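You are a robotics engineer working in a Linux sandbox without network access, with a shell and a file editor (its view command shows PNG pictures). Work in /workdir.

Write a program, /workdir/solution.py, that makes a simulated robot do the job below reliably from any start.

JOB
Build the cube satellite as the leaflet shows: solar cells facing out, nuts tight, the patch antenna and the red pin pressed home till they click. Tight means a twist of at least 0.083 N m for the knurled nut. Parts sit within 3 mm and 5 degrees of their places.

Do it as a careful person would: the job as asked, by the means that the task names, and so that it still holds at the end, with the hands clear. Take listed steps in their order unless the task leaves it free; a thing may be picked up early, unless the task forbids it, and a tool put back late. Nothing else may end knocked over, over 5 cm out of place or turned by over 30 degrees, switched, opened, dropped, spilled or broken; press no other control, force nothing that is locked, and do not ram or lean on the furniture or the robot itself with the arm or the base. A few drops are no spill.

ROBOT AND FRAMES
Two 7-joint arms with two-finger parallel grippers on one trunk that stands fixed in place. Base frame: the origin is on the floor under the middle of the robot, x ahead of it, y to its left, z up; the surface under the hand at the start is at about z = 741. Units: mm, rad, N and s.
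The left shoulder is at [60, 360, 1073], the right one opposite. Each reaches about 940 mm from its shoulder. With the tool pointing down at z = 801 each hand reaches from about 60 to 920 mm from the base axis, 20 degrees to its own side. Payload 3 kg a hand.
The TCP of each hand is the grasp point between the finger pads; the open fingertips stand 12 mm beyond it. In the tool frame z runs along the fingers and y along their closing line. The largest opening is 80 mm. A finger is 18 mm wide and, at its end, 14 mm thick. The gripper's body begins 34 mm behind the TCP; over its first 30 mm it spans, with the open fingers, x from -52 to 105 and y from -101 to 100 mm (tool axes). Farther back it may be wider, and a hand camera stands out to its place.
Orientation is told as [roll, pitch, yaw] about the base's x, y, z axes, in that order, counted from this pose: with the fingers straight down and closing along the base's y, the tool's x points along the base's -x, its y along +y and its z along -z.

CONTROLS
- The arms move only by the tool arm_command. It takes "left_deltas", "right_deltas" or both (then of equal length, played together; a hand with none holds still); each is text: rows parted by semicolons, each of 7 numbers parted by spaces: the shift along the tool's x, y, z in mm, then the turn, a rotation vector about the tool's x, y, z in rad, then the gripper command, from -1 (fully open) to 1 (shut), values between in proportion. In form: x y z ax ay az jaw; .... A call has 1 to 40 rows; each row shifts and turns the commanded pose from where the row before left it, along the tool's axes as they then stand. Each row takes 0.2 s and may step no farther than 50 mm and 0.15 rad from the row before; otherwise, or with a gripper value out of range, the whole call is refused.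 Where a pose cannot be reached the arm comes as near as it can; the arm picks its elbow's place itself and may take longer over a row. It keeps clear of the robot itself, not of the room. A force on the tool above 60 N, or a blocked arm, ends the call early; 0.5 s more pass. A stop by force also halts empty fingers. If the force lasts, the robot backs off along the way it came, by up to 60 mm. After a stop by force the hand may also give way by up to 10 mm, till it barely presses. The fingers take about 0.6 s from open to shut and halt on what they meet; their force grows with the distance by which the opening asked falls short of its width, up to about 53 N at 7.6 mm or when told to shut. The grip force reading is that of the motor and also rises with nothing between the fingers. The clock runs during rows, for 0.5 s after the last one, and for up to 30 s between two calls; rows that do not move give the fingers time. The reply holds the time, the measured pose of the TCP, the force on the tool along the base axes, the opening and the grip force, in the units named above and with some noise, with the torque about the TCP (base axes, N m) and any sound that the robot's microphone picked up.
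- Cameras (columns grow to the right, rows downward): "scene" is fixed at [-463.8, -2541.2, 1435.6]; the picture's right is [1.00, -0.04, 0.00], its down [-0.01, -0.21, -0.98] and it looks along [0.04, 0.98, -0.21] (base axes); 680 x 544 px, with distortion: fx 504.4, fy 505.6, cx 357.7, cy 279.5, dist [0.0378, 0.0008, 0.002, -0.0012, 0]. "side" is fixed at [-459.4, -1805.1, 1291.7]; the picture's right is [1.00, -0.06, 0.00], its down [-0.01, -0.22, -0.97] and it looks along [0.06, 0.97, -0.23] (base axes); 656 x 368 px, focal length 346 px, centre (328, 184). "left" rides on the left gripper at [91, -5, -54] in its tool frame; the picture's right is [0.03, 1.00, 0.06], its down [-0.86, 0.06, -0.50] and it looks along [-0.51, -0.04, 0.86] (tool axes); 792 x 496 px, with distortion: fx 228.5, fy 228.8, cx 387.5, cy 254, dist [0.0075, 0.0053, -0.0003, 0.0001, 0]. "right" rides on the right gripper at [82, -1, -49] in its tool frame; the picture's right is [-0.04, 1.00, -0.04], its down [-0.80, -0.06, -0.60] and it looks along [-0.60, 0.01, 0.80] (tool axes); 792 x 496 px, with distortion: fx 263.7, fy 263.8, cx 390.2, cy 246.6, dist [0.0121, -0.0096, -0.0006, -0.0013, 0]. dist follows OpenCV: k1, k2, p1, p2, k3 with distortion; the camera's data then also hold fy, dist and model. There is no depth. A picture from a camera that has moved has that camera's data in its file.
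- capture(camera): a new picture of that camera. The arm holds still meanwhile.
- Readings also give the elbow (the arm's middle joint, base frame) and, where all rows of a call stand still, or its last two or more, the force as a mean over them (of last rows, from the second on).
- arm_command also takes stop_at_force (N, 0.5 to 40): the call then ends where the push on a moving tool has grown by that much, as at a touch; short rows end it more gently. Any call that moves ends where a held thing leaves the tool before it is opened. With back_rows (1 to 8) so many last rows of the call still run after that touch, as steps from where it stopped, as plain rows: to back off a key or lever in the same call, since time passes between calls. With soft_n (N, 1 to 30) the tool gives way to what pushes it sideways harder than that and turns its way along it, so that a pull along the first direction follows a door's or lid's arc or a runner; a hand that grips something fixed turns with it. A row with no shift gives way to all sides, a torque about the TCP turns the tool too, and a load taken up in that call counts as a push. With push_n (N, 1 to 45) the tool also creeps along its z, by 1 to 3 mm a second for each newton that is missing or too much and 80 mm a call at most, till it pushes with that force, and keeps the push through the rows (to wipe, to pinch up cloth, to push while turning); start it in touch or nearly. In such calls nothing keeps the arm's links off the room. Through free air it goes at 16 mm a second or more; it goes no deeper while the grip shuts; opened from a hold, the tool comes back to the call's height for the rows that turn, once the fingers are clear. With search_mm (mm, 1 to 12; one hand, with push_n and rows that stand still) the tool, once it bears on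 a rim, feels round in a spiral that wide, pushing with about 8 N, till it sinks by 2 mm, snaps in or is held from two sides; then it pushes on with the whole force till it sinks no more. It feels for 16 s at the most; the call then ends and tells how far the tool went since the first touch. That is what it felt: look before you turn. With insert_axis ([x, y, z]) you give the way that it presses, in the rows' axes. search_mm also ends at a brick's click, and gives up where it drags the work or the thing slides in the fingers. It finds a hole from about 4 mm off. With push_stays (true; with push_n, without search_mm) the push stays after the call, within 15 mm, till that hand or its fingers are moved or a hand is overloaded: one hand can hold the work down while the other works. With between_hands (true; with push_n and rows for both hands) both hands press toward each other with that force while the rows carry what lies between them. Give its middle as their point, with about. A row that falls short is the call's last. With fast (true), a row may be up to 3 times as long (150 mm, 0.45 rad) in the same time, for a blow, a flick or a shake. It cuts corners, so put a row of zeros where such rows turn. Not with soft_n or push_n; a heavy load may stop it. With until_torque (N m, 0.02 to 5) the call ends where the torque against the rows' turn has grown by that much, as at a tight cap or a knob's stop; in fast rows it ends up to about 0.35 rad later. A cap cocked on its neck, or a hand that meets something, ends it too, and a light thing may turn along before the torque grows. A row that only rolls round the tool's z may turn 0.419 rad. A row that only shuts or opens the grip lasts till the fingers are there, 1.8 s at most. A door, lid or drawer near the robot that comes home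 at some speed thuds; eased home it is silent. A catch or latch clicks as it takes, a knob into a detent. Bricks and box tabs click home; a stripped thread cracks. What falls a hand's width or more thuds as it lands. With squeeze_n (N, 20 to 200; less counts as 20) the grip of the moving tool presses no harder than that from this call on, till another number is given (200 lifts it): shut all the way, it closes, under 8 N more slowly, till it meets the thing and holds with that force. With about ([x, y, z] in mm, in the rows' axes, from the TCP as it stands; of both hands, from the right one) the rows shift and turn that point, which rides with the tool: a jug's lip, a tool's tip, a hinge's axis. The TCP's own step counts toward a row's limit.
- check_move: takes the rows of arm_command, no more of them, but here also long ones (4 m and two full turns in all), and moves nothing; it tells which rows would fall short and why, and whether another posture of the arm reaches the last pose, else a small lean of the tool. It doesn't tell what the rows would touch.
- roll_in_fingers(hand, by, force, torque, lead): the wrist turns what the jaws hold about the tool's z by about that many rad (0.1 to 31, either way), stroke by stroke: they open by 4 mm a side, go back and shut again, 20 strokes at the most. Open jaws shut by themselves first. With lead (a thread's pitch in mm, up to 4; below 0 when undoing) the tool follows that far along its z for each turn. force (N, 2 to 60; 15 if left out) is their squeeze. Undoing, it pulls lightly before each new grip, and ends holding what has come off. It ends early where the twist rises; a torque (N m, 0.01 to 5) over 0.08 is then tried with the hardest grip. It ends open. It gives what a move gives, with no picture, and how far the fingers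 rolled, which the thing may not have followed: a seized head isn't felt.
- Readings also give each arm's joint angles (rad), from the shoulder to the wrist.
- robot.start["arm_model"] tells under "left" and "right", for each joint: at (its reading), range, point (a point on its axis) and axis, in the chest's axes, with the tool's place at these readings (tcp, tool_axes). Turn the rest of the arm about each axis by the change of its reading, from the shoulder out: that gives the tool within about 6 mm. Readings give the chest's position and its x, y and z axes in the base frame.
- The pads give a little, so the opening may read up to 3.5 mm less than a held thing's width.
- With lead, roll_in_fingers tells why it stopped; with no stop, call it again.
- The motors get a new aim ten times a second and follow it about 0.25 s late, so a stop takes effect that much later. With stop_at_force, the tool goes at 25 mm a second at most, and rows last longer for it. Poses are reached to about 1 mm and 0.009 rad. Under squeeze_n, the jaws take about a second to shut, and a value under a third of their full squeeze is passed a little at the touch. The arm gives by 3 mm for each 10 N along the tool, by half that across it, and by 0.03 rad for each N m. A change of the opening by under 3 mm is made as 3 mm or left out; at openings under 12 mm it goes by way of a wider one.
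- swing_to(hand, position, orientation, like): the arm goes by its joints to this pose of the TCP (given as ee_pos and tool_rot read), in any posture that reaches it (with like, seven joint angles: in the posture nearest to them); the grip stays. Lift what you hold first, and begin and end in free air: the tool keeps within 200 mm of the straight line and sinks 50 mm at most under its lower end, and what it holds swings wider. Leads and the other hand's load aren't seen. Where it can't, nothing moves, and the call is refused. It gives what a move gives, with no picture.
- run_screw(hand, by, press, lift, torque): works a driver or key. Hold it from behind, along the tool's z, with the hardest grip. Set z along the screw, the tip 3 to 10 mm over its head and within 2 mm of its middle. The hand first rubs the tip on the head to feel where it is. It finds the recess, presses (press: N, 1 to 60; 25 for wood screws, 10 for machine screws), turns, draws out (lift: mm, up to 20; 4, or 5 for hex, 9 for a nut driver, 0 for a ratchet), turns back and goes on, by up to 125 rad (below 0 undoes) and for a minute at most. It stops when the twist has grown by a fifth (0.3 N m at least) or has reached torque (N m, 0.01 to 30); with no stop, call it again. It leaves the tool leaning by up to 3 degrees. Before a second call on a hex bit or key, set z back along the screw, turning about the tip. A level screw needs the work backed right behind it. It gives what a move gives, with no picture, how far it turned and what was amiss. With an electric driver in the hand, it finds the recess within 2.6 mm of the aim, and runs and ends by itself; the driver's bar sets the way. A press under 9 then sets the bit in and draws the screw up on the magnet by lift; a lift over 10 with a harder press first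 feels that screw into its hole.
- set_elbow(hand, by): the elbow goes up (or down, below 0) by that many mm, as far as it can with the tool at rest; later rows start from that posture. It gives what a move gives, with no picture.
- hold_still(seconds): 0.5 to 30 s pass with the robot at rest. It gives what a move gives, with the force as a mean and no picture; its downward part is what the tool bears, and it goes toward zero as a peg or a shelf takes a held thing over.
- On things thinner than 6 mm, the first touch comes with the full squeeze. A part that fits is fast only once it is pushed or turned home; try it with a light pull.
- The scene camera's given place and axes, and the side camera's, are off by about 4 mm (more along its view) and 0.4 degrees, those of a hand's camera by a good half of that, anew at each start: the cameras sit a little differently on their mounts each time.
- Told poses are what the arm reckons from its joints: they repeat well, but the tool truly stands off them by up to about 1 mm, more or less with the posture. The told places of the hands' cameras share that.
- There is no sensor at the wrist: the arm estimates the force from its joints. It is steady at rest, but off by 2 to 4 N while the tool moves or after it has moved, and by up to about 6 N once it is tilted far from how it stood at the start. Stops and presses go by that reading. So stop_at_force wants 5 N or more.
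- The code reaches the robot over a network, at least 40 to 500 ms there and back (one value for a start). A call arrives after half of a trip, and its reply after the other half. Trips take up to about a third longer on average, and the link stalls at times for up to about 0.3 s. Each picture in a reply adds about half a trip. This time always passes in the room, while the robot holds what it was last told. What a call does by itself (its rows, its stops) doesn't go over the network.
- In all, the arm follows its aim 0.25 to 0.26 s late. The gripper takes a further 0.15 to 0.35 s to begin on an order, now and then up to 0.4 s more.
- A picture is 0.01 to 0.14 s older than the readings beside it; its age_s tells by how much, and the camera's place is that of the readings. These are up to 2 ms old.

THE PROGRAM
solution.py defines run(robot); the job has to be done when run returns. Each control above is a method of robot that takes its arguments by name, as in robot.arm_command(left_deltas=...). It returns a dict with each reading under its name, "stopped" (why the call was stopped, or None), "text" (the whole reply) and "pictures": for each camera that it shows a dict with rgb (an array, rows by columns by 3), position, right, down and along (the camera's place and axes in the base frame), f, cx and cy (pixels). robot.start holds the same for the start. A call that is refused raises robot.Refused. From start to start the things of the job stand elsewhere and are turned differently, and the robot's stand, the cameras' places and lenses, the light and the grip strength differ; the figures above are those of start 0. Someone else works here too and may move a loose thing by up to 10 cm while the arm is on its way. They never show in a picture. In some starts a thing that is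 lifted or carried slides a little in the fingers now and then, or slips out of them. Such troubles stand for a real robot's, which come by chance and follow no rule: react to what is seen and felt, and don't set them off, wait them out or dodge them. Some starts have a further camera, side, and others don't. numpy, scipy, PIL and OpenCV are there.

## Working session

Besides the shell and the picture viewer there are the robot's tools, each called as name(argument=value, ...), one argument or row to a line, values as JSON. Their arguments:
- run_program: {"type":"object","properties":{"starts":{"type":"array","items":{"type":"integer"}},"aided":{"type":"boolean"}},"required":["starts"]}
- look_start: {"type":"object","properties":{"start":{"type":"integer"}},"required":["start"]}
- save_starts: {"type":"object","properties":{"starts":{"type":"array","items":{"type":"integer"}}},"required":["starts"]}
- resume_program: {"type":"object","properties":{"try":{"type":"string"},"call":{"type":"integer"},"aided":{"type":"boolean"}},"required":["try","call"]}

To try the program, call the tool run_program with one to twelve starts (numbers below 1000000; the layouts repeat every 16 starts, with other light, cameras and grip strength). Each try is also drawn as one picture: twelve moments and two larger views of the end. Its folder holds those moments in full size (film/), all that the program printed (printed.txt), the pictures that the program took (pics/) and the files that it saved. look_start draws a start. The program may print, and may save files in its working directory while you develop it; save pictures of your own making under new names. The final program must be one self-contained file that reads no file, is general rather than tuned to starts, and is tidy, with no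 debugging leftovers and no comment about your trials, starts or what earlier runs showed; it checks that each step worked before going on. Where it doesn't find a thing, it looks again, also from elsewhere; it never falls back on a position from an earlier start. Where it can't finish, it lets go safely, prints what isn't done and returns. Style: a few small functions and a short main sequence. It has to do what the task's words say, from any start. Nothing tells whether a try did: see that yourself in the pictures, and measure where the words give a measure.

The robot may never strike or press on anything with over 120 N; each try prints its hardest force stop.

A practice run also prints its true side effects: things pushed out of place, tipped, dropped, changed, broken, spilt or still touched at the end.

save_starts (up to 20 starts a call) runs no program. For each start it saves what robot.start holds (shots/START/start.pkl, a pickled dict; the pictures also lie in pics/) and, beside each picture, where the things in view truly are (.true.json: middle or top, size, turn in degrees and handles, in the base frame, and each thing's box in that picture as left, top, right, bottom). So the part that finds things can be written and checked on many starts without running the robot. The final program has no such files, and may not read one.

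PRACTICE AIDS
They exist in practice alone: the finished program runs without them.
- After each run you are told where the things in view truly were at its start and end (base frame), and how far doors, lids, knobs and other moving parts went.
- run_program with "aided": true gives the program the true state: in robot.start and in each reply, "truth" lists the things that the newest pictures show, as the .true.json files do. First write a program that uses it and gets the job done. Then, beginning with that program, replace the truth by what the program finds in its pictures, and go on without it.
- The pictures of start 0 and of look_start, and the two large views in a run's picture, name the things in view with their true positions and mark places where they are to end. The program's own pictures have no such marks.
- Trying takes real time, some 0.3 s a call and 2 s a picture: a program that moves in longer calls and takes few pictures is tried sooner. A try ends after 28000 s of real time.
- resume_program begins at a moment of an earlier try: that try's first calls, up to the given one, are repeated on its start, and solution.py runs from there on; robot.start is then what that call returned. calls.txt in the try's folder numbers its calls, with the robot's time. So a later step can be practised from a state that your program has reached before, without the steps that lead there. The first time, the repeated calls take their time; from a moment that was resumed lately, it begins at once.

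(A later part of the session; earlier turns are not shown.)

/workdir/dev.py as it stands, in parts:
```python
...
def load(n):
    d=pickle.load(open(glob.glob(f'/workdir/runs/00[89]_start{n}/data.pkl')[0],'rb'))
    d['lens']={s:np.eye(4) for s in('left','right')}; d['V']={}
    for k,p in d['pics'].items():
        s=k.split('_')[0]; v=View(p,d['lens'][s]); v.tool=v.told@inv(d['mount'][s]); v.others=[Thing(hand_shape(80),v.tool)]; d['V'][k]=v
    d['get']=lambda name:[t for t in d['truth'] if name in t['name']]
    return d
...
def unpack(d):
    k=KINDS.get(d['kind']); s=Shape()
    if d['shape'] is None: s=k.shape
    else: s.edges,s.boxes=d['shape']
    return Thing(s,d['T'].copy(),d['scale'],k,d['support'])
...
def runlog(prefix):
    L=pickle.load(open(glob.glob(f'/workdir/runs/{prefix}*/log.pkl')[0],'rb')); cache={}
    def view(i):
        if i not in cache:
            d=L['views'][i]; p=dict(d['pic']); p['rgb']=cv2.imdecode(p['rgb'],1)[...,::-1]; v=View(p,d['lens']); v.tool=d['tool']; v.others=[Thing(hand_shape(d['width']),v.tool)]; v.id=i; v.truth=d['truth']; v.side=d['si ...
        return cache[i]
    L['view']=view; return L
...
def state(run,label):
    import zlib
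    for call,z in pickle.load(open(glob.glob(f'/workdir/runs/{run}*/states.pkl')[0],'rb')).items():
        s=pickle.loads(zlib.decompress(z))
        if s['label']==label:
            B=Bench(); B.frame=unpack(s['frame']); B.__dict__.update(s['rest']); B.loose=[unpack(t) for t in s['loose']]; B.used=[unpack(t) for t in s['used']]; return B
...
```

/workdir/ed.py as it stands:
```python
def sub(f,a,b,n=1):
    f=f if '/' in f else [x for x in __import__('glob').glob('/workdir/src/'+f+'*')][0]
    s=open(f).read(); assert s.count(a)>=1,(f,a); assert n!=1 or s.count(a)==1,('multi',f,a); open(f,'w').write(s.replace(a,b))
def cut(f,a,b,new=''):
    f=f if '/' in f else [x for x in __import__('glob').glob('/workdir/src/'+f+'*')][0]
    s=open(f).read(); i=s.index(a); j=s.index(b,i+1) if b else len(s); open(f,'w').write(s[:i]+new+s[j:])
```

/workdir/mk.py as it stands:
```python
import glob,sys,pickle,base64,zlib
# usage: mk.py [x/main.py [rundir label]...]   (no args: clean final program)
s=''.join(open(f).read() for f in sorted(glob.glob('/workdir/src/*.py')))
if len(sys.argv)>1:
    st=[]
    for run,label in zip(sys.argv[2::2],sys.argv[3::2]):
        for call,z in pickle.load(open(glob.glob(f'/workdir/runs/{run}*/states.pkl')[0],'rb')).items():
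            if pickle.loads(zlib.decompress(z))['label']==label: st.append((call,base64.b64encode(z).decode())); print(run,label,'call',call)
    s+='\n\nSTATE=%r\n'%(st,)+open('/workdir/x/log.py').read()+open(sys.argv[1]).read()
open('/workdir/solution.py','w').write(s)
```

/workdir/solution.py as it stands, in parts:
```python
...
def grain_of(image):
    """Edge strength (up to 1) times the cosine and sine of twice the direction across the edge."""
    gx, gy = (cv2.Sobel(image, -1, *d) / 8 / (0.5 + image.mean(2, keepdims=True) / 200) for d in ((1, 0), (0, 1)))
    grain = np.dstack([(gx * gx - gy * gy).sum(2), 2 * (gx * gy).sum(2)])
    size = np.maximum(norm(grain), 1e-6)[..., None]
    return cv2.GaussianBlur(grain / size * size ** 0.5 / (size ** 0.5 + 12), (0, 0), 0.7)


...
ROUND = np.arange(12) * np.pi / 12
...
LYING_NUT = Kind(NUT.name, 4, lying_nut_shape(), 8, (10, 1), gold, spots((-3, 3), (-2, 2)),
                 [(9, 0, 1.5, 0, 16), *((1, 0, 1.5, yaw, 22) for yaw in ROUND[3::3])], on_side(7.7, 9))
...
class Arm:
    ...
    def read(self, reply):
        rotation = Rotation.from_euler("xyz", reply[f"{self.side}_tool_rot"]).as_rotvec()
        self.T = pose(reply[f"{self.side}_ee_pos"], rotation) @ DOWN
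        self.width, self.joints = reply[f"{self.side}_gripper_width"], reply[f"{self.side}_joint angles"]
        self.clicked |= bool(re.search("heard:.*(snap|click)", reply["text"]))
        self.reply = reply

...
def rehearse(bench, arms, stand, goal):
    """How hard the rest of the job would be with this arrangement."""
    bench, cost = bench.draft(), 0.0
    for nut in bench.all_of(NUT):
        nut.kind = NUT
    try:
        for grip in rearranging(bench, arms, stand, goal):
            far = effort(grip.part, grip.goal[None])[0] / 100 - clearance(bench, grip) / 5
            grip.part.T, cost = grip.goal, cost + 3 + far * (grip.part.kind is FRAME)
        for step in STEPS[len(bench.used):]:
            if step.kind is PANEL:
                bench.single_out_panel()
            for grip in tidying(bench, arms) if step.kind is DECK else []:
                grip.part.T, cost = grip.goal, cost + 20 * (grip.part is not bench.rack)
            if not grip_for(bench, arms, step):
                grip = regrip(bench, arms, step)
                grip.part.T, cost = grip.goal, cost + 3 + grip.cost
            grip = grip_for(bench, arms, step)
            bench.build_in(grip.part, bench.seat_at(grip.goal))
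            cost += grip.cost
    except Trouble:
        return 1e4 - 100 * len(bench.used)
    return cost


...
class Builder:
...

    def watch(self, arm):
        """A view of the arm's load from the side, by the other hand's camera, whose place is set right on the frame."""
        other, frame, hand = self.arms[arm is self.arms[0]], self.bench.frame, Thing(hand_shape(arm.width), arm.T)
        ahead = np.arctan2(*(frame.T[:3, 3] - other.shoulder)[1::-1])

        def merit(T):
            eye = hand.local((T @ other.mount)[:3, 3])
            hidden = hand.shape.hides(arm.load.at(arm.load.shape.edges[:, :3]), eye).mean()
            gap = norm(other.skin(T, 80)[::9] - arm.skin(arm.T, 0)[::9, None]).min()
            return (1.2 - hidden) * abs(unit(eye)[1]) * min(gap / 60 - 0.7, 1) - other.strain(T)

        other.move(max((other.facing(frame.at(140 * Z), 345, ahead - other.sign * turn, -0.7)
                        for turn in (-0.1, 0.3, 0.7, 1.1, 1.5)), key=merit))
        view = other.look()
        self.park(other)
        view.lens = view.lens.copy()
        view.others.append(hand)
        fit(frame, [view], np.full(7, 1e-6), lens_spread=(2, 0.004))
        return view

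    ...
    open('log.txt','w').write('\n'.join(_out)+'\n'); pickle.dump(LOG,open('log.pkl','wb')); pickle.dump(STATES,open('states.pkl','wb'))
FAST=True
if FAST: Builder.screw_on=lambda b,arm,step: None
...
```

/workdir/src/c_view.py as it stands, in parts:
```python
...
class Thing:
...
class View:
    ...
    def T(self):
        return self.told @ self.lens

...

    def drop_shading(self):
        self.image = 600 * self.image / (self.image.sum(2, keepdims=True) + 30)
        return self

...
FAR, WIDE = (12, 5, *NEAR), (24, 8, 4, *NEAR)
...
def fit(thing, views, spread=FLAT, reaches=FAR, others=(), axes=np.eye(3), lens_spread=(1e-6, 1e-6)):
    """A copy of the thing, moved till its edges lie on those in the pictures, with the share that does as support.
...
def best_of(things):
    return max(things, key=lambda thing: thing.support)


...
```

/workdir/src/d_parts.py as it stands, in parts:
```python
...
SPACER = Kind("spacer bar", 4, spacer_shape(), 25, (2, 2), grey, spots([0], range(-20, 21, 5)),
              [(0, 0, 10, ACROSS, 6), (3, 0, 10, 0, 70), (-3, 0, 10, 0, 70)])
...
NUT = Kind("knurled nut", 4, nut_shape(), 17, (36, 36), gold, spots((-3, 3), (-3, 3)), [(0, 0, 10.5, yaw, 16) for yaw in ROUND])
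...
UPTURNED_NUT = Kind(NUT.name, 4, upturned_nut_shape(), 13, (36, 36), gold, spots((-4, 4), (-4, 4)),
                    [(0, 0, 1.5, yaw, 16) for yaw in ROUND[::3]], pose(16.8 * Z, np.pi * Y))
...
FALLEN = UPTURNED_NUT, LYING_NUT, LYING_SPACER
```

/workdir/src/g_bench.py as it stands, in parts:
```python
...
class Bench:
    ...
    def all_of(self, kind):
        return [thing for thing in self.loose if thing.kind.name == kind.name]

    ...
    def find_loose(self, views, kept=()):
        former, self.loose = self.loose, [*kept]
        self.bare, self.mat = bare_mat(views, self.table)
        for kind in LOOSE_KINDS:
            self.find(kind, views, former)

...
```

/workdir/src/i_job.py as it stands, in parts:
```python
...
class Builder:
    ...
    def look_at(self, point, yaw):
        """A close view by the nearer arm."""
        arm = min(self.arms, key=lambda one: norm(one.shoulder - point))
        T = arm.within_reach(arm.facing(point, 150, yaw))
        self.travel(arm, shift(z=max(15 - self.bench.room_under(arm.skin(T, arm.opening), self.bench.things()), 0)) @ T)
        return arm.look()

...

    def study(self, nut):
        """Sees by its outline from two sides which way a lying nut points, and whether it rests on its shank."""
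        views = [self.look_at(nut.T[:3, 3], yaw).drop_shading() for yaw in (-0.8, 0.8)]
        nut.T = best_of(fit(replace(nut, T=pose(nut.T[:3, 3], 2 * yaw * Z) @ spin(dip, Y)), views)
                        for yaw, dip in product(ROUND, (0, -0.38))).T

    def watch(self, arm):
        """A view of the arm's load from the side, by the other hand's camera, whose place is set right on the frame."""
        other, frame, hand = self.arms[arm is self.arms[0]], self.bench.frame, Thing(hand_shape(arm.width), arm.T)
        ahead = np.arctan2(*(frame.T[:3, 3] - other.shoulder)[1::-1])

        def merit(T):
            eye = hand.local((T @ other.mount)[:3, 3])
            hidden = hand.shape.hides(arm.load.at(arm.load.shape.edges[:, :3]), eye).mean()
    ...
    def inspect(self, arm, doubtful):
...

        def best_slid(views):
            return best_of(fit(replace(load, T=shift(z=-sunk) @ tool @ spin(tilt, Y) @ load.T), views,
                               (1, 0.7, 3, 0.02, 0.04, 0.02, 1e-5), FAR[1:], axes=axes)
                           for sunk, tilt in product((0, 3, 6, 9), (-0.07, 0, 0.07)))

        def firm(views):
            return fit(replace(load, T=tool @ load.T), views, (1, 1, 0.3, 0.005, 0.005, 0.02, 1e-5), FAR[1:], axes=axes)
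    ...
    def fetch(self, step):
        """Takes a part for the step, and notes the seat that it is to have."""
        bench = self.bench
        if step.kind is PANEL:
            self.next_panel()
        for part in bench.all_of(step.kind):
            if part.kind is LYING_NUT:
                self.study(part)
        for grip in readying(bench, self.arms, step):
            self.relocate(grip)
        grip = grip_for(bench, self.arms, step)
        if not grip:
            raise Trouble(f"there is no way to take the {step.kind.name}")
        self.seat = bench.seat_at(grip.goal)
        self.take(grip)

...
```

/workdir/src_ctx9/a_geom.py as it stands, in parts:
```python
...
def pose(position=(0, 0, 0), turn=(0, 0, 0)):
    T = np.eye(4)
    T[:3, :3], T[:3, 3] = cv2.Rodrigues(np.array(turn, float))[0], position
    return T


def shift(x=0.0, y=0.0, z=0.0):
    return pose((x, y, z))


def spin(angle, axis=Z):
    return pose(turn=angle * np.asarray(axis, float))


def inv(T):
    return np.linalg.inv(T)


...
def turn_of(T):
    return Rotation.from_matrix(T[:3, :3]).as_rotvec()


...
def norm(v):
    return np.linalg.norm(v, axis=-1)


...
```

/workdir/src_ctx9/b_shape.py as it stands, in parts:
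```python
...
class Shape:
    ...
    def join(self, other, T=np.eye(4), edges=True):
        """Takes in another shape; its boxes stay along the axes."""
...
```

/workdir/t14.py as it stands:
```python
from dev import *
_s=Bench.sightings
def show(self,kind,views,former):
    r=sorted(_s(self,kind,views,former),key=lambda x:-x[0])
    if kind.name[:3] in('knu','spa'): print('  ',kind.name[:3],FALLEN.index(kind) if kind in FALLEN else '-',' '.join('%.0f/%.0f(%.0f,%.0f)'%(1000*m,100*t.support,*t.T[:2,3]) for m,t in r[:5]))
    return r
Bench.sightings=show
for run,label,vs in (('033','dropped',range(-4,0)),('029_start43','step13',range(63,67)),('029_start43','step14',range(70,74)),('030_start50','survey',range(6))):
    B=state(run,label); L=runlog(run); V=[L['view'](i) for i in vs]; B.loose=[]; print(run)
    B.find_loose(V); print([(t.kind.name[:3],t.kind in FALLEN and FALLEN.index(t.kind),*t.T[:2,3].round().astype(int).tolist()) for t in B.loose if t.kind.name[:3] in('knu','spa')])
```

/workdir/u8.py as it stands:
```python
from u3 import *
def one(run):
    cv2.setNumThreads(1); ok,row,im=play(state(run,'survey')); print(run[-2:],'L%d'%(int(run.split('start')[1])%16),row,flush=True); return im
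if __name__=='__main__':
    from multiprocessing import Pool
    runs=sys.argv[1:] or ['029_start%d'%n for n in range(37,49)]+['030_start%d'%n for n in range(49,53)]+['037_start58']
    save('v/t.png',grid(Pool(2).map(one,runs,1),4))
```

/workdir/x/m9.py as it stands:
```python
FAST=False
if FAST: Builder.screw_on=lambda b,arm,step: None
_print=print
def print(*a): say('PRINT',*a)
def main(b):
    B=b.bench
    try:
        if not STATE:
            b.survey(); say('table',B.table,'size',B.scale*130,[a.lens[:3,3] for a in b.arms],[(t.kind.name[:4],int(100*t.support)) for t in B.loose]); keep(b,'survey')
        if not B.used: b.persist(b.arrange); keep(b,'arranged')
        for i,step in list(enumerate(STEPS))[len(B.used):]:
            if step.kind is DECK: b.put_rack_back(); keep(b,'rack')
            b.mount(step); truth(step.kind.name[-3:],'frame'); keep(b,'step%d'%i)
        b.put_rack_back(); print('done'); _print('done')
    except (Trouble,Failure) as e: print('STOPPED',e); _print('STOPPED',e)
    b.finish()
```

```bash
cd /workdir && export OMP_NUM_THREADS=1 && cat > e2.py <<'E'
from dev import *
L=runlog('037_start57'); ims=[]
for i in(111,128):
  f=L['fits'][i]; V=[L['view'](k) for k in f['views']]; t=unpack(f['given']); tool=V[0].tool; load=inv(tool)@t.T; V[1].others=V[1].others[:1]+[unpack(o) for o in f['others']]
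  for sp,turns in(((1,.7,3,.02,.04,.02,1e-5),[0]),((1,.7,3,.02,.04,.1,1e-5),[0]),((2,.7,3,.02,.04,.03,1e-5),[-.12,0,.12])):
    for VV in V[:1],V:
      r=best_of(fit(replace(t,T=shift(z=-s)@tool@spin(a,Y)@spin(w)@load),VV,sp,FAR[1:],axes=tool[:3,:3]) for s,a,w in product((0,3,6,9),(-.07,0,.07),turns))
      e=inv(tool)@r.T@inv(load); print(i,len(VV),round(r.support,2),e[:3,3],np.degrees(turn_of(e)))
E
python3 e2.py; python3 t14.py 2>&1 | grep -v "^  " ; python3 t10.py 17 18 19 20 21 22 23 24 25 27 28 29 30 31 | cut -c1-170
```

```text
111 1 0.29 [0.028 0.491 3.623] [ 0.233  4.114 -0.043]
111 2 0.37 [-0.77   0.457 -0.289] [ 0.325  5.189 -0.052]
111 1 0.29 [0.092 0.501 3.457] [0.235 0.08  0.271]
111 2 0.37 [-0.826  0.519 -0.249] [ 0.266  5.333 -0.4  ]
111 1 0.75 [-0.877  0.414  1.356] [ 0.584 -1.237 -7.72 ]
111 2 0.65 [0.516 0.417 0.507] [ 0.44  -0.888 -7.775]
128 1 0.23 [-0.087  0.032 -2.487] [-0.066 -4.069  0.062]
128 2 0.46 [ 0.077 -0.198 -2.761] [-0.114  3.819  0.009]
128 1 0.23 [-0.133  0.127 -2.492] [ 0.07  -4.008  0.501]
128 2 0.46 [ 0.088 -0.227 -2.758] [-0.114  3.842  0.183]
128 1 0.35 [-0.985  0.43  -0.956] [ 0.431 -3.266 -7.028]
128 2 0.46 [ 0.129 -0.206 -2.769] [-0.094  3.745 -0.003]
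033
[('knu', False, 722, -247), ('knu', False, 597, -26), ('knu', False, 694, -572), ('spa', False, 607, -191), ('spa', False, 832, -267), ('spa', False, 861, -296), ('spa', 2, 675, -450)]
029_start43
[('knu', False, 783, -303), ('knu', 0, 690, -55)]
029_start43
[('knu', 0, 689, -55)]
030_start50
[('knu', False, 712, -316), ('knu', False, 736, -339), ('knu', False, 734, -378), ('knu', False, 749, -240), ('spa', False, 815, -339), ('spa', False, 810, -305), ('spa', False, 809, -276), ('spa', False, 800, -401)]
18 bat:72 com:71 rad:73 dec:70 spa:84,83,81,79 nut:89,91,89,88 pat:84? saf:61? rac:61 24s
17 bat:73 com:73 rad:74 dec:70 spa:89,86,86,88 nut:91,92?,92,89 pat:75? saf:61? rac:79 25s
19 bat:65 com:69 rad:68 dec:77 spa:82,78,80,71 nut:78,81,80,75 pat:72 saf:69 rac:63 25s
20 bat:69 com:69 rad:73 dec:65 spa:63,62,56,43 nut:87,89,88,88? pat:73? saf:58? rac:56 26s
21 bat:61 com:67 rad:71 dec:63 spa:88,88,88,86 nut:92?,92,93,93 pat:76? saf:84? rac:80 25s
22 bat:77 com:74 rad:80 dec:77 spa:80,77,77,68 nut:86,84?,85,85 pat:70? saf:63? rac:78 24s
23 bat:71 com:71 rad:76 dec:68 spa:89,89,88,89 nut:94?,94,94,95 pat:80? saf:74? rac:78 23s
24 bat:67 com:63 rad:66 dec:67 spa:88,85,86,85 nut:93?,92,91,92 pat:79? saf:71? rac:75 25s
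25 bat:50 com:70 rad:66 dec:63 spa:73,73,71,68 nut:83,78,72,72 pat:73 saf:63 rac:64 26s
27 bat:76 com:76 rad:74 dec:79 spa:73,75,72,73 nut:84,77?,76,75 pat:58? saf:84? rac:69 23s
28 bat:61 com:61 rad:68 dec:61 spa:79,72,75,68 nut:88,88,91,87? pat:74? saf:57? rac:64 26s
29 bat:71 com:80 rad:80 dec:75 spa:85,84,81,80 nut:92,92,89,86? pat:72? saf:75? rac:83 27s
30 bat:57 com:77 rad:76 dec:75 spa:67,65![-1.  2.  2.]1,54,53 nut:68?,67,66,65 pat:69? saf:76? rac:72 28s
31 bat:72 com:77 rad:78 dec:80 spa:87,84,78,73 nut:88,84,89,84? pat:72? saf:71? rac:73 28s
```

```bash
cd /workdir && export OMP_NUM_THREADS=1 && cat > e3.py <<'E'
from ed import *
sub('i_','''
        def best_slid(views):
            return best_of(fit(replace(load, T=shift(z=-sunk) @ tool @ spin(tilt, Y) @ load.T), views,
                               (1, 0.7, 3, 0.02, 0.04, 0.02, 1e-5), FAR[1:], axes=axes)
                           for sunk, tilt in product((0, 3, 6, 9), (-0.07, 0, 0.07)))
''','''        turns = [-0.07 * Y, 0 * Y, 0.07 * Y] + [-0.12 * Z, 0.12 * Z] * (load.kind is SPACER)

        def best_slid(views):
            return best_of(fit(replace(load, T=shift(z=-sunk) @ tool @ pose(turn=turn) @ load.T), views,
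                               (1, 0.7, 3, 0.02, 0.04, 0.02, 1e-5), FAR[1:], axes=axes)
                           for sunk, turn in product((0, 3, 6, 9), turns))
''')
E
python3 e3.py; cat > t16.py <<'E'
from dev import *
def one(a):
    run,label,vs=a; cv2.setNumThreads(1)
    B=state(run,label); L=runlog(run); V=[L['view'](i) for i in vs]; B.loose=[]; out=[]
    _s=B.sightings
    def show(kind,views,former):
        r=sorted(_s(kind,views,former),key=lambda x:-x[0])
        if kind.name[:3]=='knu': out.append('   %s '%(FALLEN.index(kind) if kind in FALLEN else '-')+' '.join('%.0f/%.0f(%.0f,%.0f)'%(1000*m,100*t.support,*t.T[:2,3]) for i,(m,t) in enumerate(r) if all(norm((t.T-u.T)[:2,3])>10 for _,u in r[:i]))[:150])
        return r
    B.sightings=show; B.find_loose(V)
    tr={tuple(t['centre'][:2]):t['tilt'] for v in V for t in v.truth or [] if 'nut' in t['name']}
    print(run,[(t.kind in FALLEN and 'F%d'%FALLEN.index(t.kind),*t.T[:2,3].round().astype(int).tolist()) for t in B.all_of(NUT)],tr,'\n'+'\n'.join(out))
from multiprocessing import Pool
Pool(2).map(one,[('033','dropped',range(-4,0)),('037_start55','step13',range(84,88)),('037_start55','step14',range(97,101)),('037_start59','step13',range(98,102)),('037_start59','step13',range(108,112))],1)
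E
python3 t16.py
```

```text
033 [(False, 722, -247), (False, 597, -26), (False, 694, -572)] {(722.0, -246.0): 0, (696.0, -573.0): 90, (598.0, -25.0): 0} 
   - 273/79(722,-247) 271/84(597,-26) 86/55(694,-572)
   0 161/47(596,-25) 106/45(724,-248) 73/45(696,-568)
   1 58/45(597,-26) 53/50(695,-570) 47/53(723,-248)
037_start59 [('F1', 625, -328), ('F1', 767, -467)] {(769.0, -469.0): 90, (691.0, 78.0): 0, (627.0, -331.0): 90} 
   - 74/37(626,-325) 47/24(765,-463) 31/17(762,-449)
   0 66/34(764,-460) 47/23(629,-329)
   1 43/43(625,-328) 38/43(767,-467)
037_start55 [('F0', 666, -193), ('F1', 675, -520)] {(666.0, -191.0): 90, (676.0, -527.0): 68, (616.0, 28.0): 0} 
   - 64/37(665,-193) 48/24(678,-523)
   0 104/48(666,-193) 86/45(677,-524)
   1 48/45(666,-189) 40/50(675,-520)
037_start55 [('F1', 678, -525)] {(663.0, -45.0): 0, (676.0, -527.0): 68, (616.0, 28.0): 0} 
   - 64/31(678,-523)
   0 80/41(677,-525)
   1 44/50(678,-525)
037_start59 [('F1', 766, -466)] {(691.0, 78.0): 0, (769.0, -469.0): 90, (625.0, 71.0): 0, (627.0, -331.0): 90} 
   - 47/24(629,-327) 45/21(766,-464)
   0 82/35(765,-462) 65/32(627,-329)
   1 49/47(766,-466) 40/37(626,-329) 9/21(722,52)
```

```bash
cd /workdir && export OMP_NUM_THREADS=1 && cat > e2.py <<'E'
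from dev import *
def sup(L,i):
    f=L['fits'][i]; t=unpack(f['given']); v=L['view'](f['views'][-1]); return [int(100*fit(Thing(k.shape,shift(*t.T[:3,3]),t.scale,k),[v]).support) for k in(NUT,UPTURNED_NUT)]
for run,ids in(('037_start55',(384,386,387,428,429,432,437)),('037_start59',(25,423,425,429,431))):
  L=runlog(run); print('lying',[sup(L,i) for i in ids])
for run in('029_start43','029_start39','029_start44','030_start50','030_start51','034_start53','037_start59','037_start58'):
  L=runlog(run); print(run,[(f['given']['kind']==0,*sup(L,i)) for i,f in enumerate(L['fits']) if f['who']=='follow' and f['given']['kind'] in(0,'knurled nut')][::2][:7])
E
python3 e2.py | sed 's/False, //g'
```

```text
lying [[34, 34], [32, 36], [41, 25], [28, 29], [34, 37], [23, 32], [47, 29]]
lying [[32, 32], [24, 20], [23, 27], [30, 19], [18, 28]]
029_start43 [(62, 29), (87, 29), (88, 30), (67, 33), (18, 55)]
029_start39 [(82, 38), (84, 33), (49, 29), (60, 32)]
029_start44 [(88, 37), (69, 32), (87, 38), (89, 39)]
030_start50 [(87, 39), (72, 29), (67, 32), (60, 28)]
030_start51 [(90, 42)]
034_start53 [(87, 43), (86, 40), (85, 41), (86, 36)]
037_start59 [(74, 27), (36, 19), (79, 27), (27, 23), (88, 37), (63, 38)]
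037_start58 [(89, 50), (8, 34), (78, 30), (27, 29), (87, 40), (58, 30)]
```

```bash
cd /workdir && export OMP_NUM_THREADS=1 && cat > e3.py <<'E'
from ed import *
cut('i_','    def study(self','    def watch(self','''    def study(self, nut):
        """Sees from two sides how a nut has fallen: on an end, on its side, or dipping onto its shank."""
        place = nut.T[:3, 3]
        views = [self.look_at(place, yaw) for yaw in (-0.8, 0.8)]
        seen = best_of(fit(Thing(kind.shape, pose(place), nut.scale, kind), [view])
                       for kind, view in product((NUT, UPTURNED_NUT), views))
        if seen.support < 0.5:
            views = [view.unshaded() for view in views]
            seen = best_of(fit(Thing(LYING_NUT.shape, pose(place, 2 * yaw * Z) @ spin(dip, Y), nut.scale, LYING_NUT), views)
                           for yaw, dip in product(ROUND, (0, -0.38)))
        nut.kind, nut.shape, nut.T = seen.kind, seen.shape, seen.T

''')
sub('i_','''        for part in bench.all_of(step.kind):
            if part.kind is LYING_NUT:
                self.study(part)
''','''        for nut in bench.all_of(NUT):
            if step.kind is NUT and (nut.kind in FALLEN or nut.support < 0.6):
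                self.study(nut)
''')
sub('c_','''    def drop_shading(self):
        self.image = 600 * self.image / (self.image.sum(2, keepdims=True) + 30)
''','''    def unshaded(self):
        """Keeps only the hues of the picture."""
        self.image = 600 * self.image / (self.image.sum(2, keepdims=True) + 30)
        self.grain = grain_of(self.image)
''')
sub('x/m9.py','FAST=False','FAST=True')
E
python3 e3.py; python3 mk.py x/m9.py; python3 -c "import ast;ast.parse(open('solution.py').read())"
```

```text
(no output)
```

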